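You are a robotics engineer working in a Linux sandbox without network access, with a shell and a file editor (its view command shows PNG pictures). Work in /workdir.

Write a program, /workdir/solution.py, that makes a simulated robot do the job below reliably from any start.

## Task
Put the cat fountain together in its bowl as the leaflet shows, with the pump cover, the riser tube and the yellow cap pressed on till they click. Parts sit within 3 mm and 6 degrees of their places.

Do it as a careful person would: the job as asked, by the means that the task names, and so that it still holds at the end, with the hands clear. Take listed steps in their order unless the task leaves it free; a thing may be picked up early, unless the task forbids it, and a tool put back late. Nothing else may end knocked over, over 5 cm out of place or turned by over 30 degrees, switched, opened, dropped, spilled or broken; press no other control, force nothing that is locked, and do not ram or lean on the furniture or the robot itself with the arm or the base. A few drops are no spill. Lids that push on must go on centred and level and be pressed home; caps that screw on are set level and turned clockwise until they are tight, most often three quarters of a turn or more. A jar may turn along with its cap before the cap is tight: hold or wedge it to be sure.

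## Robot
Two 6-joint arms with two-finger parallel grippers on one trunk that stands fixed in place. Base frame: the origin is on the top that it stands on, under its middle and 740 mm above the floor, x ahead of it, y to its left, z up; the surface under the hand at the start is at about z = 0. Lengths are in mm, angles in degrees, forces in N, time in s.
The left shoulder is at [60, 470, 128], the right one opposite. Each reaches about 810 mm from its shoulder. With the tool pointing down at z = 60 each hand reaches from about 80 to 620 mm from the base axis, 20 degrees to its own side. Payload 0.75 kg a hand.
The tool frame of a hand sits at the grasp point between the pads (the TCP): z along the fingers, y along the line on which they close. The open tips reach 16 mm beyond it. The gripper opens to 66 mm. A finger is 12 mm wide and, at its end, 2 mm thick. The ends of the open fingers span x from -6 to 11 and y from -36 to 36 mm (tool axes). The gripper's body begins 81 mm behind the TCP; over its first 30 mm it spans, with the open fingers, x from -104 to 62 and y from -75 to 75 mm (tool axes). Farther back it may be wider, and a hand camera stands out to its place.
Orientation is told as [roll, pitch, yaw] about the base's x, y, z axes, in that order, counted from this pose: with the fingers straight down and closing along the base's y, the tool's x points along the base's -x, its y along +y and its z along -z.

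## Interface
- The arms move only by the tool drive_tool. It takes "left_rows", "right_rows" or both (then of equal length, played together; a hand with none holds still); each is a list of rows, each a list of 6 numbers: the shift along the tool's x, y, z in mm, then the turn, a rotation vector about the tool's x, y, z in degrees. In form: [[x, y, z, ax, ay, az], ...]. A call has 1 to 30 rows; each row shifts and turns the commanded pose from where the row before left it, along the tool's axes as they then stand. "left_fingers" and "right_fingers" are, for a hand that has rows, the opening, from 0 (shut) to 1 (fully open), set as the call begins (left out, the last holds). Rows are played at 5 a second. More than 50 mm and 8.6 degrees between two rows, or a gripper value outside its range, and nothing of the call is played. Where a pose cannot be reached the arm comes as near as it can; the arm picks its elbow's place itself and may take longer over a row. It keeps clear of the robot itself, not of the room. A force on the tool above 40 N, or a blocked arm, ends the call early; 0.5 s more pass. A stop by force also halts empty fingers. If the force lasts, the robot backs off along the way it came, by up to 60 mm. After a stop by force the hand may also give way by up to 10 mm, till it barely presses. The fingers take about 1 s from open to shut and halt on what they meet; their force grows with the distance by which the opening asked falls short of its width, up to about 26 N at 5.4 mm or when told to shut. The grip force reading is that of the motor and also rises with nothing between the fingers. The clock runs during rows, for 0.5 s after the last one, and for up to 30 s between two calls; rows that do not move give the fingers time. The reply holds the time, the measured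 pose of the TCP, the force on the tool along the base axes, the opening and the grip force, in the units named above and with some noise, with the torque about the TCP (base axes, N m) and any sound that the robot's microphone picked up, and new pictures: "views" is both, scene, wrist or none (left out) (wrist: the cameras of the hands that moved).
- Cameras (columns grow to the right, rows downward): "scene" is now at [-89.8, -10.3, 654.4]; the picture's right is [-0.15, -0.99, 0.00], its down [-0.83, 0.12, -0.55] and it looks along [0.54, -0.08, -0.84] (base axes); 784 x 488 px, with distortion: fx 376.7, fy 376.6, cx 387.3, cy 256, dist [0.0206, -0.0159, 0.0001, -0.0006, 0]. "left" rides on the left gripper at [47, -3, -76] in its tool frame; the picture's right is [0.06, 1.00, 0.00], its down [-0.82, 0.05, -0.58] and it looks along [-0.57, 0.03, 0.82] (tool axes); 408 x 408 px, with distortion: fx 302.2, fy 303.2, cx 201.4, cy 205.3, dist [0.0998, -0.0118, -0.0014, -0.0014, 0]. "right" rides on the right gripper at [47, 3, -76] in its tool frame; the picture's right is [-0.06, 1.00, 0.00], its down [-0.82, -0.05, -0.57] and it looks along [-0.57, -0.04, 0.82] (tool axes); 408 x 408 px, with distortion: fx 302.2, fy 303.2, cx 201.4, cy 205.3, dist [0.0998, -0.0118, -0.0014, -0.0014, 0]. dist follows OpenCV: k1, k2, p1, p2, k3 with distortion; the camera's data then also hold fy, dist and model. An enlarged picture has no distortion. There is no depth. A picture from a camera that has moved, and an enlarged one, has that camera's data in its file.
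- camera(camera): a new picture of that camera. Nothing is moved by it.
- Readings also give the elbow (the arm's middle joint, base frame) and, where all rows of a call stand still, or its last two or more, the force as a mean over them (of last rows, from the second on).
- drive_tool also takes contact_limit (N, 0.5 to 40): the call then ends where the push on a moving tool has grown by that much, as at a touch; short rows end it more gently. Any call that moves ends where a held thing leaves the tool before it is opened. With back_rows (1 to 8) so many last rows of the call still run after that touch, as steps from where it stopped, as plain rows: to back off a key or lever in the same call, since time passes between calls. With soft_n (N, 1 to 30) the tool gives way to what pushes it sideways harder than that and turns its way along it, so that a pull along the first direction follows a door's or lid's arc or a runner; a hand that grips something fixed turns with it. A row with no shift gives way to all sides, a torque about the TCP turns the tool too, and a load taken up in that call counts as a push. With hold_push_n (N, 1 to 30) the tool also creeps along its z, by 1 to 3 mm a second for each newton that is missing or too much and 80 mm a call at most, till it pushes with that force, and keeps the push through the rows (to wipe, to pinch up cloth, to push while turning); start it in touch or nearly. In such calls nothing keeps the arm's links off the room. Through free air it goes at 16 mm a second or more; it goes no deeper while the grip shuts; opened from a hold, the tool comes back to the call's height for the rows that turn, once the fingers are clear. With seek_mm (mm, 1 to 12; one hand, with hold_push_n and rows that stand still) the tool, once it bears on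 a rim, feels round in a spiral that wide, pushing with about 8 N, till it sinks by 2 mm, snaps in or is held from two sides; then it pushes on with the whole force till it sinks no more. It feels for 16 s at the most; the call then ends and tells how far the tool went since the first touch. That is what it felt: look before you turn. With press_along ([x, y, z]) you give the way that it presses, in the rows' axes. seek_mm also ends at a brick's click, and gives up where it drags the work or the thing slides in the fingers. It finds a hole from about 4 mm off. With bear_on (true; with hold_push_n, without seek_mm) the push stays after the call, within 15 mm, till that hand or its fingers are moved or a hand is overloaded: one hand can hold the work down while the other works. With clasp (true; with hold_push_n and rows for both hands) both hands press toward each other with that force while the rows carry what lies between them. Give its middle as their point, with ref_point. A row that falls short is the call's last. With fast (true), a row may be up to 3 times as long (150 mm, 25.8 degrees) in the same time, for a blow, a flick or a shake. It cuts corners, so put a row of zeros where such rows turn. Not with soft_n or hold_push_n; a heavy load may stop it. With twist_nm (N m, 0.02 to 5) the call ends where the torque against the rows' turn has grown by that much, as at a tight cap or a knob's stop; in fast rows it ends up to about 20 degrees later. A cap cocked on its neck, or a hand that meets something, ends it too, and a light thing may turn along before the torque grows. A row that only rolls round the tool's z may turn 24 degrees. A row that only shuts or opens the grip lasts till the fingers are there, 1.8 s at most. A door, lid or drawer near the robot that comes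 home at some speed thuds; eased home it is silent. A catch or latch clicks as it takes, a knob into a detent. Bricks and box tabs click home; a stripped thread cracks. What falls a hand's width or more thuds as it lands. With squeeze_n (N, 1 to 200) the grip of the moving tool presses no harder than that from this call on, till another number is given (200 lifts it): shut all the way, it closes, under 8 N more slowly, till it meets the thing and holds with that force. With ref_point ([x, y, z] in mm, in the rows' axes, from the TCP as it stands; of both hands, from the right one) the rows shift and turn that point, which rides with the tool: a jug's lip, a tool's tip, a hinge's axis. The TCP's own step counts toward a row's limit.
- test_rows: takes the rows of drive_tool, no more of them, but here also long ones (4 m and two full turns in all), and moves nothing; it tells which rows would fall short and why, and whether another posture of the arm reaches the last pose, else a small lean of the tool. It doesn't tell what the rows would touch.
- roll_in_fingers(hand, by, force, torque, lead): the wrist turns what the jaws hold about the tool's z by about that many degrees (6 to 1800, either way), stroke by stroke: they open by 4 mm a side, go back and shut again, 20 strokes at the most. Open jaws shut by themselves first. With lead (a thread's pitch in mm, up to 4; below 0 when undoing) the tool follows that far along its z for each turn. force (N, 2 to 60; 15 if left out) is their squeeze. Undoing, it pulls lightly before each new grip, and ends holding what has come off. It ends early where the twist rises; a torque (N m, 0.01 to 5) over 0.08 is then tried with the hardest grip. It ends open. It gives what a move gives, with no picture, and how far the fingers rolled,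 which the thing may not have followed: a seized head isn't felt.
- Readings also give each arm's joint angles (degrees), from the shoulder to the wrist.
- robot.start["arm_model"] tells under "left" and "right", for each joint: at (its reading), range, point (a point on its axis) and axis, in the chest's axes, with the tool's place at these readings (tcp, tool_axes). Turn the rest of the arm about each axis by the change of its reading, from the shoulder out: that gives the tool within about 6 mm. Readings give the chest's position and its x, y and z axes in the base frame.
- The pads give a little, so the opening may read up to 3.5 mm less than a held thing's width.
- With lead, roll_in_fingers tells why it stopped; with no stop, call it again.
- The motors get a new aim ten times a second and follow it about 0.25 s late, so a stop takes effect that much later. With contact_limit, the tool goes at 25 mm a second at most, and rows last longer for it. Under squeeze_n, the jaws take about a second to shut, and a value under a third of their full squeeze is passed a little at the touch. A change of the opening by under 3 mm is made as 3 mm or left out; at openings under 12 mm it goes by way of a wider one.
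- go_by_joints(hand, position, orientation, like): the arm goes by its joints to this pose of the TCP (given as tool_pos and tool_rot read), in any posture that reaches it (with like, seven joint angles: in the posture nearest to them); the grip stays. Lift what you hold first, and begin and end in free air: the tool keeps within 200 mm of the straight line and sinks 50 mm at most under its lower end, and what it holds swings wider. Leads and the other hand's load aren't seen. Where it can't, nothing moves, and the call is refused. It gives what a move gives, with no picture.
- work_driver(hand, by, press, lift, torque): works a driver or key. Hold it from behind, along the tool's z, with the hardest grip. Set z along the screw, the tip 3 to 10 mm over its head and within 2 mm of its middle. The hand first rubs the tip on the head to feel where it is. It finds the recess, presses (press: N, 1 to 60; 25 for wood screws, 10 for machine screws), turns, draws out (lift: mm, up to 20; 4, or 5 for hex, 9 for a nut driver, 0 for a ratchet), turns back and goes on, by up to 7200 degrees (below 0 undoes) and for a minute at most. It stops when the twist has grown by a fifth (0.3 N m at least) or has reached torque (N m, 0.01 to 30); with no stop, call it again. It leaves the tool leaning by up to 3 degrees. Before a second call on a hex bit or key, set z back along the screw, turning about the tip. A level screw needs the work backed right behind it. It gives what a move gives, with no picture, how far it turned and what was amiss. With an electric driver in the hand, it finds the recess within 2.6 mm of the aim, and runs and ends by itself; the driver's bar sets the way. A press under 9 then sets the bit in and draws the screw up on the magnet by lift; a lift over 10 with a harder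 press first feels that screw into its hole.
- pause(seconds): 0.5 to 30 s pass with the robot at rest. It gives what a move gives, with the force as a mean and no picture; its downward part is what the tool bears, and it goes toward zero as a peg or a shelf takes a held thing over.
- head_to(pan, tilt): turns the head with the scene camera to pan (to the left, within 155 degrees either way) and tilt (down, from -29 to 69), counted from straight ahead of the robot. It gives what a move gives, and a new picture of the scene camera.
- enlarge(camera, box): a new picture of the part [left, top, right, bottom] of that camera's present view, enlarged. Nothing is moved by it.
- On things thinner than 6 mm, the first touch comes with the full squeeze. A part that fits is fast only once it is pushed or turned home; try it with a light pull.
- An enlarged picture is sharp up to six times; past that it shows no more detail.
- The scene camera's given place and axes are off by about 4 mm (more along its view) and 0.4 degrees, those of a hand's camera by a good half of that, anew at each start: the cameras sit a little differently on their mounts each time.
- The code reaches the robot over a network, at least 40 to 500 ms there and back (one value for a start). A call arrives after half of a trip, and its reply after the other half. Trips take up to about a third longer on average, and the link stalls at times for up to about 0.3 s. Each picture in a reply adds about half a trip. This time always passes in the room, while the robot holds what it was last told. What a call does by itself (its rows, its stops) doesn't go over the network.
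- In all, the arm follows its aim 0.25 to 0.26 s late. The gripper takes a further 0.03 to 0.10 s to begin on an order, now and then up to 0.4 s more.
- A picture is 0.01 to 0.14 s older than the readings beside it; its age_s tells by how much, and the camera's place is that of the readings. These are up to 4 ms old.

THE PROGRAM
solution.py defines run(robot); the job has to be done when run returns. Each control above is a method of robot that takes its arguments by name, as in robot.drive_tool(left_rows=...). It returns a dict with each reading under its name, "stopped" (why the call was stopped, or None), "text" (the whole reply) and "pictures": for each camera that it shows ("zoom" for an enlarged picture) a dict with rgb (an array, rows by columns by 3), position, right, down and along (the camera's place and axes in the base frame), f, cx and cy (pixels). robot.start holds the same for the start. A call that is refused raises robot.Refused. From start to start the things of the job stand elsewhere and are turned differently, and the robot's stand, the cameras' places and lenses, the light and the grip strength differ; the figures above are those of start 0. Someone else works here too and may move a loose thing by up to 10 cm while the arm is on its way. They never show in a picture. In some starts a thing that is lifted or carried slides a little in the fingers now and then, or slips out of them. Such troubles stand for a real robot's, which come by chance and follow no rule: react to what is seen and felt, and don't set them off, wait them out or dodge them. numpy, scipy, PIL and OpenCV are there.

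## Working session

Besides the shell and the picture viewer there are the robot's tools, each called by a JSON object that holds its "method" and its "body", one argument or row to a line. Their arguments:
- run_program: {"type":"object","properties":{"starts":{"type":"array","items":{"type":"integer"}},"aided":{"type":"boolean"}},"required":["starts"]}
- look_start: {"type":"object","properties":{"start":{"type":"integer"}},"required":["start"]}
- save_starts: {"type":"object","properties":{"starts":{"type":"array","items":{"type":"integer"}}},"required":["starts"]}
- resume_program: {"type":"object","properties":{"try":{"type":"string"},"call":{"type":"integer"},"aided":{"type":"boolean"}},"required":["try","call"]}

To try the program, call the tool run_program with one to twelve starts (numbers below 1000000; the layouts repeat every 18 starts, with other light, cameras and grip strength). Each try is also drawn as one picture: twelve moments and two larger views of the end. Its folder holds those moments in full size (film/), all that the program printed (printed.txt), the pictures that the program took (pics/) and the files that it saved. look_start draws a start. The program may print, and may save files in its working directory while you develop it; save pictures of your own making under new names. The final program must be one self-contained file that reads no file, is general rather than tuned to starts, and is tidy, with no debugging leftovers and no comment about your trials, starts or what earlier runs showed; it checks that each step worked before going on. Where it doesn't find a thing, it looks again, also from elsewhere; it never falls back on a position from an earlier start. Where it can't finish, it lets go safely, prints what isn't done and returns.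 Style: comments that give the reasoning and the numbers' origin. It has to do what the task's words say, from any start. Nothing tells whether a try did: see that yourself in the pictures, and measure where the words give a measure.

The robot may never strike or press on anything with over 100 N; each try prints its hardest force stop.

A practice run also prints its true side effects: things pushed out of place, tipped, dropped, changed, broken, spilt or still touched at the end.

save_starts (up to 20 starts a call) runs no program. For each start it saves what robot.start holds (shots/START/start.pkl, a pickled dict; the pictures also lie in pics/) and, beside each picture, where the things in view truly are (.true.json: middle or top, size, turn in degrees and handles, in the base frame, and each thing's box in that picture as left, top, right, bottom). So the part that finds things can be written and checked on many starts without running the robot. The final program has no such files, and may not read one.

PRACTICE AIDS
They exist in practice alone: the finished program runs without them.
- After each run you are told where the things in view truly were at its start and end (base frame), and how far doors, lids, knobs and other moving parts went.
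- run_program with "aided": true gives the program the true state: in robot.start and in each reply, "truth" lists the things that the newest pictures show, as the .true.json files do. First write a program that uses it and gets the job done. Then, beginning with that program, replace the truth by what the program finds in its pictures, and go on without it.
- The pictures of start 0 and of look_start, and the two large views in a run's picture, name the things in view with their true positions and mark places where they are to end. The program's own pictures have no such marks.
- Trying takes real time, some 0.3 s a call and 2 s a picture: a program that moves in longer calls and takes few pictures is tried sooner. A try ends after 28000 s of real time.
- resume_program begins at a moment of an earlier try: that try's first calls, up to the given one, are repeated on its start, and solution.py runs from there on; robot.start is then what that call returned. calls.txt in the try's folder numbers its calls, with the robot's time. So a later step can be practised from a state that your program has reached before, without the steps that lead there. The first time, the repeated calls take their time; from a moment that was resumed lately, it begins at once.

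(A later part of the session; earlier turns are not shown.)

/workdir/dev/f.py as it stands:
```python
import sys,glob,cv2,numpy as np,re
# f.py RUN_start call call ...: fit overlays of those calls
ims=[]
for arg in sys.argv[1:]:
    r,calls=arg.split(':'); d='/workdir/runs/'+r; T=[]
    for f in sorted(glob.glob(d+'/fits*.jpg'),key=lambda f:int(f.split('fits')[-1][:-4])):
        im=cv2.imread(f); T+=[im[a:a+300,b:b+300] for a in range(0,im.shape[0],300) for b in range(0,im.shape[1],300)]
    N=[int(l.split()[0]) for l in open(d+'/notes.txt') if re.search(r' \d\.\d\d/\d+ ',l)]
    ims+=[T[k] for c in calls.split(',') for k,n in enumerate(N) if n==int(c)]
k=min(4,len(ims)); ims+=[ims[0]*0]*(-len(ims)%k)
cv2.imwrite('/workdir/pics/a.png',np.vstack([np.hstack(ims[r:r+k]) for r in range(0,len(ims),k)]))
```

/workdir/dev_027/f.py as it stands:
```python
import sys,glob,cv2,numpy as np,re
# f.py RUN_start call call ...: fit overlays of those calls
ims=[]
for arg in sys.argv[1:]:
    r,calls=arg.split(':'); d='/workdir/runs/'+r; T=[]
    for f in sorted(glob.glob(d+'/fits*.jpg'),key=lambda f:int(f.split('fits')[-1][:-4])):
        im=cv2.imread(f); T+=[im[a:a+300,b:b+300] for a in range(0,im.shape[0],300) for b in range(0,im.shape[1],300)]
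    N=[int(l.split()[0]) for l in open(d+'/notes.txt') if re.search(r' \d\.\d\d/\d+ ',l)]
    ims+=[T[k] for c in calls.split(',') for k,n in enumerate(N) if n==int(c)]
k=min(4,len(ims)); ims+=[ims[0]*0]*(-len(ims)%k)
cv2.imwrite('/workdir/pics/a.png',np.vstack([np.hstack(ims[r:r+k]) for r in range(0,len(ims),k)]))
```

{"method": "run_program", "body": {
  "starts": [44,46,47,48,49,50,51,52,53,54,55,56]
}}

```text
start 44: the program ran to its end; ended at 1119 s after 704 calls; force stops 0; side effects: none; picture: runs/028_start44/film.png
truly, at the start (base frame, mm): fountain bowl middle [377.0, 8.0, 36.0], turned -94.0 degrees; fountain pump middle [209.0, -82.0, 11.0], turned -168.0 degrees; impeller middle [141.0, 215.0, 11.0], turned 10.0 degrees; foam sleeve middle [99.0, 112.0, 13.0], turned -96.0 degrees; filter carrier middle [409.0, 215.0, 11.0], turned -5.0 degrees; filter cartridge middle [188.0, -214.0, 10.0], turned 7.0 degrees; filter cartridge middle [367.0, 370.0, 10.0], turned 9.0 degrees; drinking dish middle [598.0, -354.0, 11.0], turned 90.0 degrees; fountain flower middle [139.0, -335.0, 9.0], turned -140.0 degrees; pump cover middle [377.0, -359.0, 12.0], turned 105.0 degrees; riser tube middle [269.0, 238.0, 50.0], turned -106.0 degrees; bubbler cap middle [204.0, 472.0, 8.0], turned -130.0 degrees; drying holder middle [262.0, 213.0, 14.0], turned -106.0 degrees; leaflet middle [645.0, -4.0, 133.0], turned -95.0 degrees
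truly, at the end (base frame, mm): fountain bowl middle [377.0, 8.0, 36.0], turned -94.0 degrees; filter carrier middle [378.0, 9.0, 55.0], turned -33.0 degrees; filter cartridge middle [359.0, -23.0, 57.0], turned 147.0 degrees; filter cartridge middle [255.0, -181.0, 10.0], turned -121.0 degrees; drinking dish middle [598.0, -354.0, 11.0], turned 90.0 degrees; fountain flower middle [139.0, -335.0, 9.0], turned -140.0 degrees; pump cover middle [377.0, 9.0, 38.0], turned 149.0 degrees; riser tube middle [377.0, 9.0, 78.0], turned -124.0 degrees; bubbler cap middle [204.0, 472.0, 8.0], turned -130.0 degrees; drying holder middle [262.0, 214.0, 14.0], turned -105.0 degrees
343 The filter cartridge is not seated; it is put in again.
354 Trouble: the fingers missed the filter cartridge
439 Trouble: the filter cartridge does not go in
533 Trouble: the filter cartridge does not go in
606 Trouble: the filter cartridge does not go in
695 Trouble: the filter cartridge does not go in
704 Not fitted: filter cartridge, drinking dish, flower, yellow cap

start 46: the program ran to its end; ended at 889 s after 537 calls; force stops 0; side effects: none; picture: runs/028_start46/film.png
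truly, at the start (base frame, mm): fountain bowl middle [358.0, -64.0, 36.0], turned -93.0 degrees; fountain pump middle [202.0, -133.0, 11.0], turned -144.0 degrees; impeller middle [212.0, 2.0, 11.0], turned 170.0 degrees; foam sleeve middle [103.0, 60.0, 13.0], turned 78.0 degrees; filter carrier middle [403.0, 159.0, 11.0], turned -69.0 degrees; filter cartridge middle [589.0, -437.0, 10.0], turned -13.0 degrees; filter cartridge middle [362.0, 375.0, 10.0], turned -12.0 degrees; drinking dish middle [431.0, -271.0, 11.0], turned -86.0 degrees; fountain flower middle [364.0, -419.0, 9.0], turned -164.0 degrees; pump cover middle [235.0, -416.0, 12.0], turned -92.0 degrees; riser tube middle [256.0, 225.0, 50.0], turned -92.0 degrees; bubbler cap middle [175.0, 403.0, 8.0], turned 117.0 degrees; drying holder middle [255.0, 199.0, 14.0], turned -92.0 degrees; leaflet middle [665.0, 42.0, 133.0], turned -88.0 degrees
truly, at the end (base frame, mm): fountain bowl middle [358.0, -64.0, 36.0], turned -93.0 degrees; filter cartridge middle [322.0, -77.0, 57.0], turned 110.0 degrees; drinking dish middle [358.0, -64.0, 77.0], turned -69.0 degrees; fountain flower middle [358.0, -64.0, 97.0], turned -130.0 degrees; bubbler cap middle [358.0, -64.0, 116.0], turned -107.0 degrees; drying holder middle [254.0, 201.0, 14.0], turned -92.0 degrees
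198 The foam sleeve is not seated; it is put in again.
537 The fountain is put together.

start 47: the program ran to its end; ended at 1121 s after 618 calls; force stops 0; side effects: none; picture: runs/028_start47/film.png
truly, at the start (base frame, mm): fountain bowl middle [306.0, -116.0, 36.0], turned 94.0 degrees; fountain pump middle [190.0, -371.0, 11.0], turned 17.0 degrees; impeller middle [173.0, -92.0, 11.0], turned 50.0 degrees; foam sleeve middle [412.0, 256.0, 13.0], turned 168.0 degrees; filter carrier middle [407.0, 93.0, 11.0], turned -93.0 degrees; filter cartridge middle [435.0, -605.0, 10.0], turned 137.0 degrees; filter cartridge middle [594.0, 288.0, 10.0], turned 65.0 degrees; drinking dish middle [415.0, -305.0, 11.0], turned -90.0 degrees; fountain flower middle [274.0, -304.0, 9.0], turned -55.0 degrees; pump cover middle [319.0, -449.0, 12.0], turned 123.0 degrees; riser tube middle [164.0, 95.0, 50.0], turned -110.0 degrees; bubbler cap middle [246.0, 207.0, 8.0], turned 94.0 degrees; drying holder middle [155.0, 70.0, 14.0], turned -110.0 degrees; leaflet middle [649.0, -183.0, 133.0], turned -81.0 degrees
truly, at the end (base frame, mm): fountain bowl middle [306.0, -116.0, 36.0], turned 94.0 degrees; impeller middle [306.0, -117.0, 25.0], turned 150.0 degrees; filter cartridge middle [344.0, -127.0, 57.0], turned -105.0 degrees; drinking dish middle [307.0, -116.0, 77.0], turned -75.0 degrees; fountain flower middle [307.0, -116.0, 97.0], turned -75.0 degrees; pump cover middle [307.0, -116.0, 38.0], turned -179.0 degrees; bubbler cap middle [307.0, -116.0, 116.0], turned 11.0 degrees
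428 Trouble: the filter cartridge does not go in
618 The fountain is put together.

start 48: the program ran to its end; ended at 1200 s after 775 calls; force stops 0; side effects: none; picture: runs/028_start48/film.png
truly, at the start (base frame, mm): fountain bowl middle [317.0, -102.0, 36.0], turned -95.0 degrees; fountain pump middle [135.0, -214.0, 11.0], turned -88.0 degrees; impeller middle [264.0, 29.0, 11.0], turned 131.0 degrees; foam sleeve middle [18.0, 231.0, 13.0], turned -132.0 degrees; filter carrier middle [430.0, 88.0, 11.0], turned -90.0 degrees; filter cartridge middle [452.0, -561.0, 10.0], turned -75.0 degrees; filter cartridge middle [332.0, 292.0, 10.0], turned -96.0 degrees; drinking dish middle [397.0, -333.0, 11.0], turned 3.0 degrees; fountain flower middle [206.0, -366.0, 9.0], turned -65.0 degrees; pump cover middle [279.0, -551.0, 12.0], turned 47.0 degrees; riser tube middle [127.0, 173.0, 50.0], turned -63.0 degrees; bubbler cap middle [282.0, 405.0, 8.0], turned 102.0 degrees; drying holder middle [139.0, 150.0, 14.0], turned -63.0 degrees; leaflet middle [660.0, -206.0, 133.0], turned -84.0 degrees
truly, at the end (base frame, mm): fountain bowl middle [317.0, -102.0, 36.0], turned -95.0 degrees; filter carrier middle [316.0, -102.0, 55.0], turned -107.0 degrees; filter cartridge middle [355.0, -113.0, 57.0], turned -106.0 degrees; drinking dish middle [317.0, -102.0, 77.0], turned 13.0 degrees; fountain flower middle [316.0, -103.0, 97.0], turned -77.0 degrees; pump cover middle [317.0, -102.0, 38.0], turned 122.0 degrees; bubbler cap middle [317.0, -102.0, 116.0], turned 11.0 degrees; drying holder middle [139.0, 151.0, 14.0], turned -64.0 degrees
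208 The foam sleeve is not seated; it is put in again.
237 Trouble: the foam sleeve sits too badly in the fingers
432 Trouble: the filter carrier does not go in
592 Trouble: the right arm was stopped: stopped in row 6 (right hand): the held thing left the tool; the commanded pose is now the measured one
622 Trouble: the right arm was stopped: stopped in row 7 (right hand): the held thing left the tool; the commanded pose is now the measured one
775 The fountain is put together.

start 49: the program ran to its end; ended at 296 s after 158 calls; force stops 0; side effects: none; picture: runs/028_start49/film.png
truly, at the start (base frame, mm): fountain bowl middle [329.0, -148.0, 36.0], turned -95.0 degrees; fountain pump middle [427.0, -596.0, 11.0], turned 115.0 degrees; impeller middle [90.0, 212.0, 11.0], turned 124.0 degrees; foam sleeve middle [168.0, -126.0, 13.0], turned 44.0 degrees; filter carrier middle [349.0, 58.0, 11.0], turned -77.0 degrees; filter cartridge middle [236.0, -580.0, 10.0], turned 44.0 degrees; filter cartridge middle [318.0, 237.0, 10.0], turned -3.0 degrees; drinking dish middle [396.0, -382.0, 11.0], turned 8.0 degrees; fountain flower middle [176.0, -251.0, 9.0], turned -170.0 degrees; pump cover middle [90.0, -257.0, 12.0], turned 133.0 degrees; riser tube middle [147.0, 140.0, 50.0], turned -58.0 degrees; bubbler cap middle [461.0, 261.0, 8.0], turned 28.0 degrees; drying holder middle [161.0, 118.0, 14.0], turned -58.0 degrees; leaflet middle [610.0, -223.0, 133.0], turned -89.0 degrees
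truly, at the end (base frame, mm): fountain bowl middle [329.0, -148.0, 36.0], turned -95.0 degrees; fountain pump middle [329.0, -147.0, 19.0], turned 176.0 degrees; impeller middle [202.0, -91.0, 11.0], turned -167.0 degrees; foam sleeve middle [168.0, -126.0, 13.0], turned 44.0 degrees; filter carrier middle [349.0, 58.0, 11.0], turned -77.0 degrees; filter cartridge middle [236.0, -580.0, 10.0], turned 44.0 degrees; filter cartridge middle [318.0, 237.0, 10.0], turned -3.0 degrees; drinking dish middle [396.0, -382.0, 11.0], turned 8.0 degrees; fountain flower middle [176.0, -251.0, 9.0], turned -170.0 degrees; pump cover middle [90.0, -257.0, 12.0], turned 133.0 degrees; riser tube middle [147.0, 140.0, 50.0], turned -58.0 degrees; bubbler cap middle [461.0, 261.0, 8.0], turned 28.0 degrees; leaflet middle [610.0, -223.0, 133.0], turned -89.0 degrees; drying holder middle [161.0, 118.0, 14.0], turned -58.0 degrees
111 Trouble: the fingers missed the impeller
129 Trouble: no hand can bring the impeller to its place
144 Trouble: no hand can bring the impeller to its place
158 Trouble: no hand can bring the impeller to its place
158 Not fitted: impeller, pump cover, foam sleeve, riser tube, filter carrier, filter cartridge, filter cartridge, drinking dish, flower, yellow cap

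start 50: the program ran to its end; ended at 825 s after 538 calls; force stops 0; side effects: none; picture: runs/028_start50/film.png
truly, at the start (base frame, mm): fountain bowl middle [401.0, -11.0, 36.0], turned -94.0 degrees; fountain pump middle [48.0, -280.0, 11.0], turned -65.0 degrees; impeller middle [506.0, 370.0, 11.0], turned 163.0 degrees; foam sleeve middle [251.0, -46.0, 13.0], turned 179.0 degrees; filter carrier middle [390.0, 178.0, 11.0], turned -88.0 degrees; filter cartridge middle [526.0, -402.0, 10.0], turned -40.0 degrees; filter cartridge middle [358.0, 420.0, 10.0], turned 69.0 degrees; drinking dish middle [415.0, -205.0, 11.0], turned -90.0 degrees; fountain flower middle [247.0, -233.0, 9.0], turned -176.0 degrees; pump cover middle [295.0, -394.0, 12.0], turned -162.0 degrees; riser tube middle [209.0, 192.0, 50.0], turned -61.0 degrees; bubbler cap middle [112.0, 248.0, 8.0], turned 158.0 degrees; drying holder middle [222.0, 169.0, 14.0], turned -61.0 degrees; leaflet middle [619.0, 109.0, 133.0], turned -88.0 degrees
truly, at the end (base frame, mm): fountain bowl middle [408.0, -13.0, 36.0], turned -100.0 degrees; fountain pump middle [396.0, 12.0, 37.0], turned -160.0 degrees; foam sleeve middle [406.0, -12.0, 38.0], turned -152.0 degrees; filter carrier middle [390.0, 178.0, 11.0], turned -88.0 degrees; filter cartridge middle [526.0, -402.0, 10.0], turned -40.0 degrees; filter cartridge middle [358.0, 420.0, 10.0], turned 69.0 degrees; drinking dish middle [415.0, -205.0, 11.0], turned -90.0 degrees; fountain flower middle [247.0, -233.0, 9.0], turned -176.0 degrees; pump cover middle [402.0, -5.0, 37.0], turned -159.0 degrees; riser tube middle [417.0, -44.0, 32.0], turned 32.0 degrees; bubbler cap middle [112.0, 248.0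, 8.0], turned 158.0 degrees; drying holder middle [221.0, 170.0, 14.0], turned -62.0 degrees
182 Trouble: the foam sleeve is not where it was
293 Trouble: the riser tube is not to be seen in its place
375 Trouble: the riser tube is nowhere to be seen
456 Trouble: the riser tube is nowhere to be seen
537 Trouble: the riser tube is nowhere to be seen
538 Not fitted: riser tube, filter carrier, filter cartridge, filter cartridge, drinking dish, flower, yellow cap

start 51: the program ran to its end; ended at 777 s after 436 calls; force stops 0; side effects: none; picture: runs/028_start51/film.png
truly, at the start (base frame, mm): fountain bowl middle [322.0, -150.0, 36.0], turned -92.0 degrees; fountain pump middle [161.0, -191.0, 11.0], turned -173.0 degrees; impeller middle [420.0, 278.0, 11.0], turned 88.0 degrees; foam sleeve middle [151.0, 241.0, 13.0], turned -47.0 degrees; filter carrier middle [383.0, 83.0, 11.0], turned -1.0 degrees; filter cartridge middle [272.0, -617.0, 10.0], turned 131.0 degrees; filter cartridge middle [290.0, 250.0, 10.0], turned 5.0 degrees; drinking dish middle [348.0, -405.0, 11.0], turned -80.0 degrees; fountain flower middle [95.0, -337.0, 9.0], turned -165.0 degrees; pump cover middle [191.0, -491.0, 12.0], turned -90.0 degrees; riser tube middle [184.0, 65.0, 50.0], turned -96.0 degrees; bubbler cap middle [249.0, -29.0, 8.0], turned 36.0 degrees; drying holder middle [181.0, 40.0, 14.0], turned -96.0 degrees; leaflet middle [611.0, -111.0, 133.0], turned -97.0 degrees
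truly, at the end (base frame, mm): fountain bowl middle [322.0, -150.0, 36.0], turned -92.0 degrees; filter carrier middle [322.0, -151.0, 55.0], turned 13.0 degrees; filter cartridge middle [392.0, -390.0, 25.0], turned 165.0 degrees; filter cartridge middle [290.0, 250.0, 10.0], turned 5.0 degrees; drinking dish middle [348.0, -405.0, 11.0], turned -80.0 degrees; fountain flower middle [95.0, -337.0, 9.0], turned -165.0 degrees; riser tube middle [322.0, -152.0, 79.0], turned -115.0 degrees; bubbler cap middle [249.0, -29.0, 8.0], turned 36.0 degrees
359 Trouble: the right arm was stopped: stopped in row 15 (right hand): the held thing left the tool; the commanded pose is now the measured one
379 Trouble: the bowl is not where it was
414 Trouble: the fingers missed the filter cartridge
435 Trouble: the bowl is not where it was
436 Not fitted: filter cartridge, filter cartridge, drinking dish, flower, yellow cap

start 52: the program ran to its end; ended at 1059 s after 657 calls; force stops 0; side effects: none; picture: runs/028_start52/film.png
truly, at the start (base frame, mm): fountain bowl middle [360.0, -100.0, 36.0], turned -90.0 degrees; fountain pump middle [201.0, -100.0, 11.0], turned 65.0 degrees; impeller middle [492.0, -103.0, 11.0], turned 59.0 degrees; foam sleeve middle [98.0, 70.0, 13.0], turned 74.0 degrees; filter carrier middle [404.0, 114.0, 11.0], turned -86.0 degrees; filter cartridge middle [515.0, -556.0, 10.0], turned 96.0 degrees; filter cartridge middle [421.0, 343.0, 10.0], turned -105.0 degrees; drinking dish middle [361.0, -323.0, 11.0], turned -83.0 degrees; fountain flower middle [355.0, -495.0, 9.0], turned -27.0 degrees; pump cover middle [151.0, -229.0, 12.0], turned 139.0 degrees; riser tube middle [264.0, 174.0, 50.0], turned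 -92.0 degrees; bubbler cap middle [217.0, -20.0, 8.0], turned -111.0 degrees; drying holder middle [263.0, 148.0, 14.0], turned -92.0 degrees; leaflet middle [656.0, -173.0, 133.0], turned -84.0 degrees
truly, at the end (base frame, mm): fountain bowl middle [360.0, -100.0, 36.0], turned -90.0 degrees; fountain pump middle [361.0, -100.0, 19.0], turned 35.0 degrees; filter cartridge middle [334.0, -71.0, 57.0], turned 46.0 degrees; drinking dish middle [361.0, -100.0, 77.0], turned -75.0 degrees; fountain flower middle [360.0, -100.0, 97.0], turned 45.0 degrees; bubbler cap middle [361.0, -100.0, 116.0], turned -140.0 degrees; drying holder middle [262.0, 148.0, 14.0], turned -91.0 degrees
318 Trouble: the filter carrier does not go in
461 Trouble: the right arm was stopped: stopped in row 5 (right hand): the held thing left the tool; the commanded pose is now the measured one
526 Trouble: the right arm was stopped: stopped in row 6 (right hand): the held thing left the tool; the commanded pose is now the measured one
657 The fountain is put together.

start 53: the program ran to its end; ended at 938 s after 569 calls; force stops 0; side effects: none; picture: runs/028_start53/film.png
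truly, at the start (base frame, mm): fountain bowl middle [365.0, -100.0, 36.0], turned -88.0 degrees; fountain pump middle [331.0, -543.0, 11.0], turned 74.0 degrees; impeller middle [197.0, 36.0, 11.0], turned 101.0 degrees; foam sleeve middle [145.0, 305.0, 13.0], turned -129.0 degrees; filter carrier middle [401.0, 108.0, 11.0], turned -72.0 degrees; filter cartridge middle [588.0, -522.0, 10.0], turned 16.0 degrees; filter cartridge middle [340.0, 333.0, 10.0], turned 107.0 degrees; drinking dish middle [389.0, -321.0, 11.0], turned -82.0 degrees; fountain flower middle [180.0, -144.0, 9.0], turned 38.0 degrees; pump cover middle [105.0, -324.0, 12.0], turned -14.0 degrees; riser tube middle [257.0, 190.0, 50.0], turned -88.0 degrees; bubbler cap middle [83.0, -25.0, 8.0], turned 123.0 degrees; drying holder middle [258.0, 164.0, 14.0], turned -88.0 degrees; leaflet middle [637.0, -107.0, 133.0], turned -89.0 degrees
truly, at the end (base frame, mm): fountain bowl middle [365.0, -100.0, 36.0], turned -88.0 degrees; fountain pump middle [364.0, -100.0, 19.0], turned 135.0 degrees; filter carrier middle [364.0, -100.0, 55.0], turned -88.0 degrees; filter cartridge middle [402.0, -99.0, 57.0], turned -88.0 degrees; drinking dish middle [364.0, -100.0, 77.0], turned -58.0 degrees; fountain flower middle [364.0, -100.0, 97.0], turned 2.0 degrees; bubbler cap middle [364.0, -100.0, 116.0], turned 170.0 degrees; drying holder middle [256.0, 165.0, 14.0], turned -87.0 degrees
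569 The fountain is put together.

start 54: the program ran to its end; ended at 1044 s after 596 calls; force stops 0; side effects: none; picture: runs/028_start54/film.png
truly, at the start (base frame, mm): fountain bowl middle [368.0, -74.0, 36.0], turned -87.0 degrees; fountain pump middle [241.0, -288.0, 11.0], turned -16.0 degrees; impeller middle [191.0, -210.0, 11.0], turned 10.0 degrees; foam sleeve middle [184.0, -106.0, 13.0], turned -62.0 degrees; filter carrier middle [437.0, 135.0, 11.0], turned 111.0 degrees; filter cartridge middle [481.0, -553.0, 10.0], turned 11.0 degrees; filter cartridge middle [372.0, 339.0, 10.0], turned -84.0 degrees; drinking dish middle [426.0, -290.0, 11.0], turned -99.0 degrees; fountain flower middle [261.0, -509.0, 9.0], turned -154.0 degrees; pump cover middle [277.0, -393.0, 12.0], turned 56.0 degrees; riser tube middle [271.0, 227.0, 50.0], turned -82.0 degrees; bubbler cap middle [227.0, 34.0, 8.0], turned 86.0 degrees; drying holder middle [275.0, 202.0, 14.0], turned -82.0 degrees; leaflet middle [672.0, -25.0, 133.0], turned -94.0 degrees
truly, at the end (base frame, mm): fountain bowl middle [368.0, -74.0, 36.0], turned -87.0 degrees; fountain pump middle [367.0, -74.0, 19.0], turned -22.0 degrees; filter carrier middle [367.0, -74.0, 55.0], turned 107.0 degrees; filter cartridge middle [404.0, -63.0, 57.0], turned -73.0 degrees; drinking dish middle [367.0, -74.0, 77.0], turned -73.0 degrees; fountain flower middle [367.0, -74.0, 97.0], turned -73.0 degrees; bubbler cap middle [367.0, -74.0, 116.0], turned 68.0 degrees; drying holder middle [274.0, 203.0, 14.0], turned -81.0 degrees
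349 Trouble: the filter cartridge sits too badly in the fingers
372 Trouble: the bowl is not where it was
596 The fountain is put together.

start 55: the program ran to its end; ended at 855 s after 496 calls; force stops 0; side effects: none; picture: runs/028_start55/film.png
truly, at the start (base frame, mm): fountain bowl middle [331.0, -12.0, 36.0], turned -88.0 degrees; fountain pump middle [64.0, -137.0, 11.0], turned -38.0 degrees; impeller middle [195.0, 31.0, 11.0], turned -134.0 degrees; foam sleeve middle [2.0, 129.0, 13.0], turned -44.0 degrees; filter carrier middle [365.0, 180.0, 11.0], turned 86.0 degrees; filter cartridge middle [440.0, -404.0, 10.0], turned -58.0 degrees; filter cartridge middle [370.0, 385.0, 10.0], turned -73.0 degrees; drinking dish middle [365.0, -205.0, 11.0], turned -90.0 degrees; fountain flower middle [83.0, -333.0, 9.0], turned 150.0 degrees; pump cover middle [194.0, -211.0, 12.0], turned 69.0 degrees; riser tube middle [220.0, 264.0, 50.0], turned -80.0 degrees; bubbler cap middle [275.0, 443.0, 8.0], turned 27.0 degrees; drying holder middle [224.0, 238.0, 14.0], turned -80.0 degrees; leaflet middle [626.0, -78.0, 133.0], turned -91.0 degrees
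truly, at the end (base frame, mm): fountain bowl middle [331.0, -12.0, 36.0], turned -88.0 degrees; impeller middle [331.0, -12.0, 25.0], turned 140.0 degrees; filter carrier middle [332.0, -12.0, 55.0], turned 120.0 degrees; drinking dish middle [332.0, -12.0, 77.0], turned -59.0 degrees; fountain flower middle [331.0, -12.0, 97.0], turned 121.0 degrees; bubbler cap middle [331.0, -13.0, 116.0], turned -33.0 degrees; drying holder middle [224.0, 239.0, 14.0], turned -80.0 degrees
496 The fountain is put together.

start 56: the program ran to its end; ended at 1121 s after 600 calls; force stops 0; side effects: none; picture: runs/028_start56/film.png
truly, at the start (base frame, mm): fountain bowl middle [236.0, -47.0, 36.0], turned -101.0 degrees; fountain pump middle [84.0, -200.0, 11.0], turned 50.0 degrees; impeller middle [381.0, -60.0, 11.0], turned 6.0 degrees; foam sleeve middle [35.0, 212.0, 13.0], turned -106.0 degrees; filter carrier middle [320.0, 158.0, 11.0], turned 175.0 degrees; filter cartridge middle [320.0, -517.0, 10.0], turned -121.0 degrees; filter cartridge middle [459.0, 356.0, 10.0], turned -48.0 degrees; drinking dish middle [269.0, -252.0, 11.0], turned -90.0 degrees; fountain flower middle [137.0, -306.0, 9.0], turned 175.0 degrees; pump cover middle [25.0, -287.0, 12.0], turned 172.0 degrees; riser tube middle [174.0, 176.0, 50.0], turned -80.0 degrees; bubbler cap middle [162.0, 294.0, 8.0], turned 108.0 degrees; drying holder middle [179.0, 150.0, 14.0], turned -80.0 degrees; leaflet middle [556.0, -117.0, 133.0], turned -93.0 degrees
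truly, at the end (base frame, mm): fountain bowl middle [236.0, -47.0, 36.0], turned -101.0 degrees; filter carrier middle [236.0, -47.0, 55.0], turned 105.0 degrees; drinking dish middle [236.0, -47.0, 77.0], turned -74.0 degrees; fountain flower middle [236.0, -47.0, 97.0], turned -164.0 degrees; bubbler cap middle [236.0, -47.0, 116.0], turned 94.0 degrees; drying holder middle [179.0, 151.0, 14.0], turned -80.0 degrees
195 The foam sleeve is not seated; it is put in again.
420 Trouble: the filter cartridge does not go in
600 The fountain is put together.
```

```bash
cd /workdir/runs; n(){ echo "== $1"; grep -v -E 'confirm|leaflet' 028_start$1/notes.txt | awk -v a=$2 -v b=$3 '$1>a && $1<b' | cut -c1-120; }; n 44 285 440; n 47 395 460
```

```text
== 44
299 lined up 1.0 [-0. -0.3 -4. 0.8 0.3 0.1]
300 down 62.4 [-0.3 -0.1 58.9 0.2 0.2 -0. ] [ 2.2 -3.2 -0.8]
301 down -2.0 [ 0.9 -0.7 -0.4 -0.2 -0.1 0.2] [ 1.2 -0.9 1.5]
305 inspect filter carrier 0.57/249 d[ 0.1 0.5 -0. 0.2 0.2 -3. ]
305 PLAN filter cartridge right 14 5
306 rim 0.79/172 d[-0.1 -0. -0. -0. 0. 0. ]
312 sight bowl 0.72/110 d[-0.1 -0.5 -0.6 0. -0. -0. ]
313 sight filter carrier 0.47/358 d[ 0.6 0.8 0.4 1. -1. 0.5]
317 pick filter cartridge 0.76/198 d[ 2.2 -1. 1.2 0.2 -0.3 0.7]
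319 pick filter cartridge 0.68/144 d[ 0.2 0.2 0.1 -0.1 -0.3 0. ]
324 grip [-0.7 0.8 -0.3] 6.9 8
326 hold filter cartridge 0.73/77 d[ 0.4 -0.5 -0.1 -0.8 -0.3 -0.3]
331 rim 0.84/175 d[-0.1 -0. -0. -0. 0. 0. ]
334 hold filter cartridge 0.71/71 d[-0.3 0.2 -0.9 -0.8 0.7 0.3]
337 lined up 0.3 [ 0.4 -0.8 -4.6 -0.6 0.3 -0.1]
338 down 3.3 [ 1.3 0.1 2.7 -0.1 -0.2 -0.1] [ 2.7 2.2 -0.7]
339 down -2.0 [ 0.7 -0.1 0.7 0.1 -0.2 -0. ] [ 0.2 -0.1 2.8]
343 inspect filter cartridge 0.61/233 d[ 4.3 -1.7 9.6 -0.8 -1.5 -0.9]
343 >>> The filter cartridge is not seated; it is put in again.
348 pick filter cartridge 0.65/186 d[ 0. -0.8 1.9 -0.7 0.7 0.1]
350 pick filter cartridge 0.63/146 d[-1.5 0.7 -1.5 -0.8 1.8 1.2]
354 grip [0.5 0.7 0.3] 0.0 8
354 >>> Trouble: the fingers missed the filter cartridge
361 rim 0.76/166 d[ 0.3 0.2 -0. -0. 0. -0. ]
362 rim 0.79/278 d[-0.4 -0.2 -0. -0. 0. 0. ]
375 sight bowl 0.80/208 d[ 0.4 -0.4 0.8 -0.1 -0. -0. ]
376 inspect filter cartridge 0.61/149 d[-1.6 -1.5 3.8 0.4 -0.3 -0.3]
376 PLAN filter cartridge left 18 20
377 rim 0.82/165 d[-0. -0. -0. -0. 0. 0.]
382 sight bowl 0.87/136 d[-0.7 0.6 -0.1 0.1 -0.2 0. ]
383 sight filter carrier 0.49/451 d[ 0.1 0.6 -0.1 0.3 0. -1.7]
387 pick filter cartridge 0.78/160 d[-6.6 -0.7 3.5 -0.1 0. 0.7]
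389 pick filter cartridge 0.73/116 d[-0. -0.2 -0.2 0.2 0.1 0. ]
393 grip [ 0.7 0.3 -0.3] 6.9 8
395 hold filter cartridge 0.79/68 d[ 0.5 0.4 -0.1 0.5 -0.1 0.3]
401 rim 0.69/65 d[-0.1 0. 0. -0. 0. -0. ]
404 hold filter cartridge 0.76/69 d[-0.6 0.3 -0.4 -0.1 0.4 -0.2]
409 lined up 0.6 [ 0.7 -0.3 6.7 -0.1 -0.3 -0.1]
410 down 3.3 [ 3. -4.5 18.8 -1.6 -0.9 -0.1] [ 0.9 -1.3 9.3]
413 hold filter cartridge 0.75/68 d[-1. 0.9 0.3 1.1 1.6 -0.3]
415 lined up 0.4 [ 0.2 -1.2 6.2 -0.1 -0. -0.2]
416 down 3.3 [ 3.5 -4.5 18.9 -1.5 -1.2 -0.2] [0.7 0.5 6.9]
419 hold filter cartridge 0.70/64 d[-2.1 1.4 -0.4 1.3 2.1 0.2]
421 lined up 0.4 [ 0.5 -0.9 6.5 -0.1 -0.2 0.1]
422 down 3.3 [ 3.6 -4.6 18.9 -1.5 -1.2 -0.3] [ 1.1 -0.4 9.4]
425 hold filter cartridge 0.77/69 d[-1.4 1.1 -0.4 1. 1.8 -0.1]
438 lined up 0.1 [ 0.1 -0.7 6. -0.3 0.3 0.5]
439 down 3.3 [ 3. -3.9 19. -1.3 -1. 0.2] [-0.1 -1. 7.7]
439 >>> Trouble: the filter cartridge does not go in
== 47
398 hold filter cartridge 0.68/72 d[ 0.2 -0.3 0.6 -0.3 -0.4 -0.3]
400 lined up 0.4 [ 0.1 0.2 -1.6 -0.6 0.2 0.2]
401 down 3.3 [ 0.7 2.2 7.7 0.5 -0.2 -0.1] [-1.1 -0.8 4.2]
402 down -2.0 [ 0.2 2.4 5.4 0.6 -0.5 0.3] [-0.4 -1. 6.6]
405 hold filter cartridge 0.68/73 d[ 0.6 0.4 -0.2 1.5 -2.1 -0.5]
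409 lined up 0.5 [-0.6 -1.1 -2.1 -0.7 0.4 0.1]
410 down 3.3 [ 0.7 1.7 7.5 0.4 -0.2 0.2] [0.5 0.5 5.3]
411 down -2.0 [ 0.6 2.5 5.5 0.7 -0.4 0.3] [-0.7 -1.4 5.4]
414 hold filter cartridge 0.69/71 d[ 0.1 0.2 0.5 1.1 -1. 0.1]
426 lined up 0.8 [ 0.8 0.7 -0.3 -0.1 -0. 0.2]
427 down 3.3 [ 0.5 0.9 7.4 0.4 -0.4 -0.2] [0.8 1.9 5.4]
428 down -2.0 [-0. 1.5 5. 0.8 -0.6 -0.1] [-0.5 -1.5 5.4]
428 >>> Trouble: the filter cartridge does not go in
433 hold filter cartridge 0.71/72 d[ 0.3 0.2 -0.9 1.4 -0.9 -0.2]
439 rim 0.90/164 d[ 0.3 0.3 0. 0. -0. -0. ]
440 rim 0.89/276 d[-0.3 -0.3 0. -0. -0. -0. ]
446 PLAN filter cartridge right 1 0
447 rim 0.90/276 d[ 0. -0. 0. -0. -0. -0.]
450 sight bowl 0.92/115 d[ 0.4 -0.4 0.4 -0.1 -0.2 0. ]
451 sight filter carrier 0.47/386 d[ 1.8 0.3 0.8 -0.3 -1.9 35.4]
454 pick filter cartridge 0.79/192 d[ 0.3 0. -0.1 0.1 -0.3 0.6]
456 pick filter cartridge 0.75/144 d[-0.1 -0.1 0. 0.3 -0.3 -0.1]
```

```bash
cd /workdir/dev; python3 f.py 028_start44:313,343,350,376,383,389,404,413 028_start47:$(grep -E 'filter (carrier|cartridge) [0-9]' ../runs/028_start47/notes.txt | grep -v confirm | awk '$1>350 && $1<400 && $2!="pick" {printf "%s,",$1}')451
```

```text
(no output)
```

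View /workdir/pics/a.png

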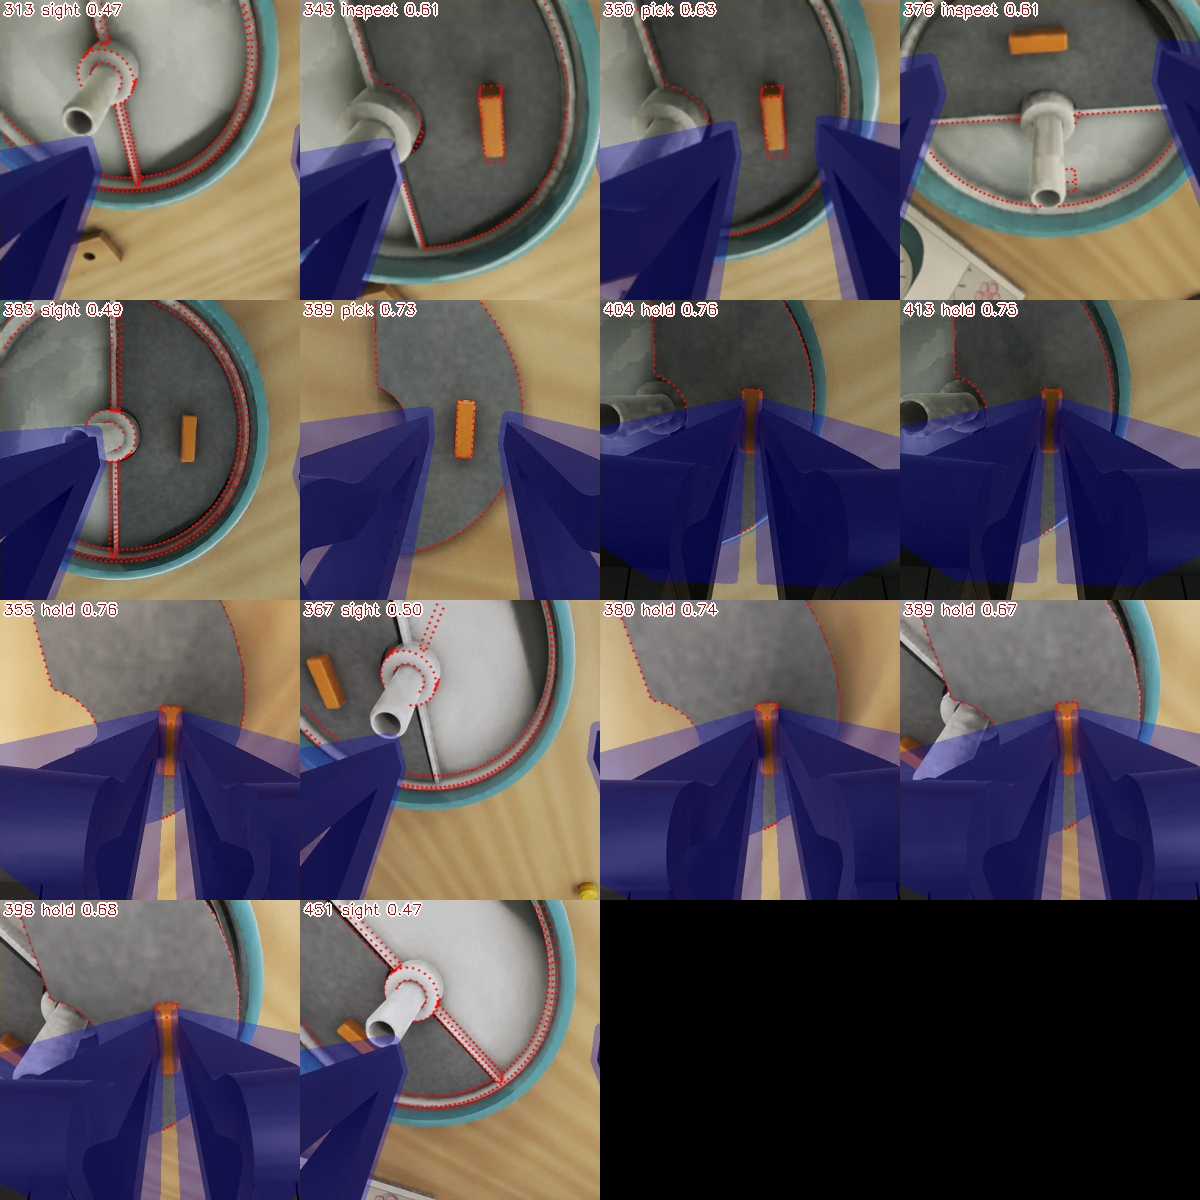

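```bash
cd /workdir/runs; n(){ echo "== $1"; grep -v -E 'confirm|leaflet' 028_start$1/notes.txt | awk -v a=$2 -v b=$3 '$1>a && $1<b' | cut -c1-120; }; n 49 60 160; n 50 120 300; n 51 345 440
```

```text
== 49
65 lined up 0.4 [-0.5 -0.3 -3.6 -0.7 0.2 0.3]
66 down 0.6 [-0.1 0.9 0.3 0.1 -0.2 0.2] [ 0.4 1.3 -0.8]
70 inspect pump 0.73/407 d[ 0.2 0.8 -0.1 -0.1 -0.1 -0. ]
70 RELAY impeller None 1.3189261828001553
75 pick impeller 0.68/268 d[ -5.7 -5. 5.7 0.1 -0.1 -10.8]
78 pick impeller 0.58/327 d[ 0.1 0. -0. 0.2 -0.2 0. ]
83 grip [-0.1 1. -0.1] 20.1 21
85 hold impeller 0.64/274 d[-0.2 0.3 0.1 -0.6 0.1 -0.1]
89 hold impeller 0.60/271 d[-0.3 -0.1 -0.1 0.1 0.2 0.3]
95 PLAN impeller right 1 0
96 rim 0.93/278 d[-0. 0. 0. 0. -0. -0.]
99 sight bowl 0.85/360 d[-0.1 -0.3 0.2 0. 0. -0. ]
100 sight pump 0.73/406 d[-0.1 0.4 -0.3 -0. -0. 0. ]
104 pick impeller 0.61/243 d[-0.6 0. 2.2 0.7 -0.4 -0.1]
107 pick impeller 0.54/328 d[-0. -0.2 -0.1 0.8 -0.1 0.2]
111 grip [ 0.1 0.4 -0.5] 0.0 21
111 >>> Trouble: the fingers missed the impeller
116 rim 0.85/166 d[ 0.3 0.3 -0. 0. 0. 0. ]
117 rim 0.92/278 d[-0.3 -0.2 0. 0. -0. 0. ]
129 RELAY impeller None inf
129 >>> Trouble: no hand can bring the impeller to its place
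130 rim 0.86/166 d[ 0.3 0.3 -0. 0. 0. 0. ]
131 rim 0.93/278 d[-0.3 -0.2 0. 0. -0. -0. ]
144 RELAY impeller None inf
144 >>> Trouble: no hand can bring the impeller to its place
145 rim 0.85/166 d[ 0.3 0.2 -0. 0. 0. 0. ]
146 rim 0.92/278 d[-0.3 -0.2 0. 0. -0. -0. ]
158 RELAY impeller None inf
158 >>> Trouble: no hand can bring the impeller to its place
158 >>> Not fitted: impeller, pump cover, foam sleeve, riser tube, filter carrier, filter cartridge, filter cartridge, d
== 50
124 pick pump cover 0.73/339 d[-2.1 1. -5.4 -0.2 0.2 -0. ]
126 pick pump cover 0.72/439 d[-0.2 0.2 0. -0.2 0.1 -0. ]
133 grip [-0.2 0.1 0.3] 44.8 46
135 hold pump cover 0.77/327 d[-0.2 -0.5 0. -0.2 0.2 0. ]
139 rim 0.84/178 d[-0. -0.1 -0. -0. 0. -0. ]
142 hold pump cover 0.80/324 d[-0.1 -0.1 0.1 0.1 -0. -0. ]
146 lined up 0.4 [ 0.2 -0. -1.8 -0.4 0.1 -0.1]
147 down -0.9 [ 0.3 0.3 1. -0.1 -0.2 0.2] [0.3 0.5 0.6]
151 inspect pump cover 0.68/443 d[ 0.6 0.1 1.1 0. -0. 0. ]
154 inspect pump cover 0.69/433 d[ 0.3 0.3 -0.2 0. -0. 0. ]
167 push right 11 0.2 [-0.1 -1. 0.1] [-1.8 -4.3 3.9]
168 press 12 [ 0.6 1.6 14.4]
170 heard snap
170 press 19 [ 3.6 5.6 18.2]
174 inspect pump cover 0.70/438 d[-1.3 -1.2 -1. -0.1 0.3 0. ]
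174 PLAN foam sleeve right 10 10
175 rim 0.85/181 d[-0. -0.1 -0. -0. 0. -0. ]
178 sight bowl 0.77/329 d[-0. 0.1 -0.1 0. 0. 0. ]
179 sight pump cover 0.71/438 d[ 0. -0.1 -0.2 0.1 -0. 0. ]
182 pick foam sleeve 0.04/375 d[ 2.4 9.3 12.8 -0. -0.3 -0. ]
182 >>> Trouble: the foam sleeve is not where it was
184 rim 0.79/166 d[ 0.4 0.1 -0. -0. 0. -0. ]
185 rim 0.83/280 d[-0.5 -0.2 -0. -0. 0. -0. ]
196 PLAN foam sleeve right 10 10
197 rim 0.82/280 d[-0.1 -0.1 -0. -0. 0. -0. ]
200 sight bowl 0.77/331 d[ 0.1 -0.1 -0.1 0. 0. -0. ]
201 sight pump cover 0.70/439 d[-0.1 0.1 -0.2 0. -0. 0. ]
204 pick foam sleeve 0.91/366 d[ 0. 2.7 0.9 0.2 0. -0. ]
207 pick foam sleeve 0.89/442 d[-0. -0.4 0.3 0.2 0. -0. ]
210 grip [-0.5 -0.3 -1.4] 53.4 59
212 hold foam sleeve 0.67/366 d[ 0.2 0.1 0.3 0.5 -0.2 0. ]
216 rim 0.86/184 d[ 0. -0.1 -0. -0. 0. -0. ]
219 hold foam sleeve 0.69/365 d[ 0.2 -0.1 0.4 -0. 0.2 -0. ]
224 lined up 0.2 [ 0.2 -0.1 2. 0. 0. -0.1]
228 inspect foam sleeve 0.86/374 d[-0.4 0.3 -0.3 0.2 -0. 0. ]
228 PLAN riser tube left 14 15
229 rim 0.86/177 d[ 0. -0.1 0. -0. 0. -0. ]
233 sight bowl 0.83/283 d[ 0.7 0.3 -0.1 0. 0. -0. ]
234 sight pump cover 0.77/370 d[ 0.2 -0. -0.2 0.1 -0.1 0. ]
237 pick riser tube 0.85/190 d[ 3.4 2. -1.6 -0.3 -0.2 0. ]
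239 pick riser tube 0.81/206 d[ 0.2 -0. -0.1 -0.4 -0.3 0. ]
243 grip [ 0.4 -0.6 0.4] 13.4 14.6
245 hold riser tube 0.90/110 d[-0.2 -0. -0.4 -0.9 0.2 -0. ]
248 rim 0.85/208 d[-0. -0.1 -0. -0. 0. -0. ]
251 hold riser tube 0.90/112 d[ 0.3 0.2 0.1 -0. -0.1 -0. ]
265 lined up 0.7 [ 0.5 -1.5 -1.7 0.1 0.1 0.1]
266 down -2.0 [ 0.6 -1.4 2.3 -0.4 -0.3 0.2] [ 1.6 -2.3 4.9]
270 inspect riser tube 0.81/209 d[-0.2 0.3 2.3 -0.4 -0.3 0. ]
274 inspect riser tube 0.80/205 d[-0.4 -0.9 0.2 0.7 0.1 0. ]
280 push right 19 0.5 [ 0.1 0.2 -1.4] [-2.9 -3.4 0.7]
281 press 12 [-1.3 -1.4 15.4]
283 press 19 [ 1. -2. 21.2]
285 press 26 [ 1.3 -1.9 25.7]
287 press 32 [ 1.3 -1.9 5.8]
289 press 36 [ 0.1 10.3 18.1]
293 inspect riser tube 0.17/96 d[-1.5 0. -0.9 -9.3 -0.3 -0. ]
293 >>> Trouble: the riser tube is not to be seen in its place
296 rim 0.77/166 d[ 6.9 -2.1 -0. -0. 0. -0. ]
297 rim 0.81/280 d[-0.5 -0.2 -0. -0. 0. -0. ]
== 51
346 sight bowl 0.76/110 d[ 0.2 0.2 -0.3 0. -0. -0. ]
347 sight filter carrier 0.53/341 d[-0.4 0.5 -0.6 0.4 0.7 0.5]
350 pick filter cartridge 0.75/207 d[-4.5 1.6 -0.4 -0.6 -0.2 -0.6]
352 pick filter cartridge 0.70/159 d[-0. 0.2 0.4 -0.4 -0.5 0.4]
355 grip [-0.3 1.1 0.2] 6.9 8
357 hold filter cartridge 0.68/74 d[-0.5 0.5 1.3 -0.1 -1. 1. ]
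359 >>> Trouble: the right arm was stopped: stopped in row 15 (right hand): the held thing left the tool; the commanded 
365 rim 0.43/168 d[-29.1 12.5 0. -0. -0. 0. ]
366 rim 0.26/274 d[ 7.9 -4.3 0. 0. -0. 0. ]
379 sight bowl 0.19/211 d[ 2.7 -4.9 -5.1 -0.1 -0.2 -0. ]
379 >>> Trouble: the bowl is not where it was
381 rim 0.84/162 d[21.4 -8.1 -0. 0. 0. 0. ]
382 rim 0.85/278 d[-0.1 -0.2 -0. 0. -0. 0. ]
395 sight bowl 0.91/208 d[ 0.2 0.3 0.4 0. 0.1 -0. ]
396 inspect filter cartridge 0.55/257 d[-1.2 -4.2 5.6 0.1 1.4 0.2]
396 PLAN filter cartridge right 10 5
397 rim 0.85/157 d[ 0. -0. 0. -0. 0. -0.]
400 sight bowl 0.77/110 d[-0.3 -0.4 -0.1 -0. 0. -0. ]
401 sight filter carrier 0.54/341 d[ 0.1 -0. -0.6 0.2 0.1 -0. ]
406 pick filter cartridge 0.53/164 d[ 4.3 4.2 -5.1 1.7 -1.5 3.6]
408 pick filter cartridge 0.47/158 d[ 0.1 0.2 -1.5 1.2 -0.6 -2.6]
414 grip [ 0.6 0.4 -0.4] 0.0 8
414 >>> Trouble: the fingers missed the filter cartridge
421 rim 0.38/168 d[-28.8 11.2 -0. -0. -0. 0. ]
422 rim 0.28/276 d[ 1.7 -1.5 -0. 0. 0. -0. ]
435 sight bowl 0.18/210 d[ 4.7 -4.9 -4.3 -0.1 -0.1 -0. ]
435 >>> Trouble: the bowl is not where it was
436 >>> Not fitted: filter cartridge, filter cartridge, drinking dish, flower, yellow cap
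```

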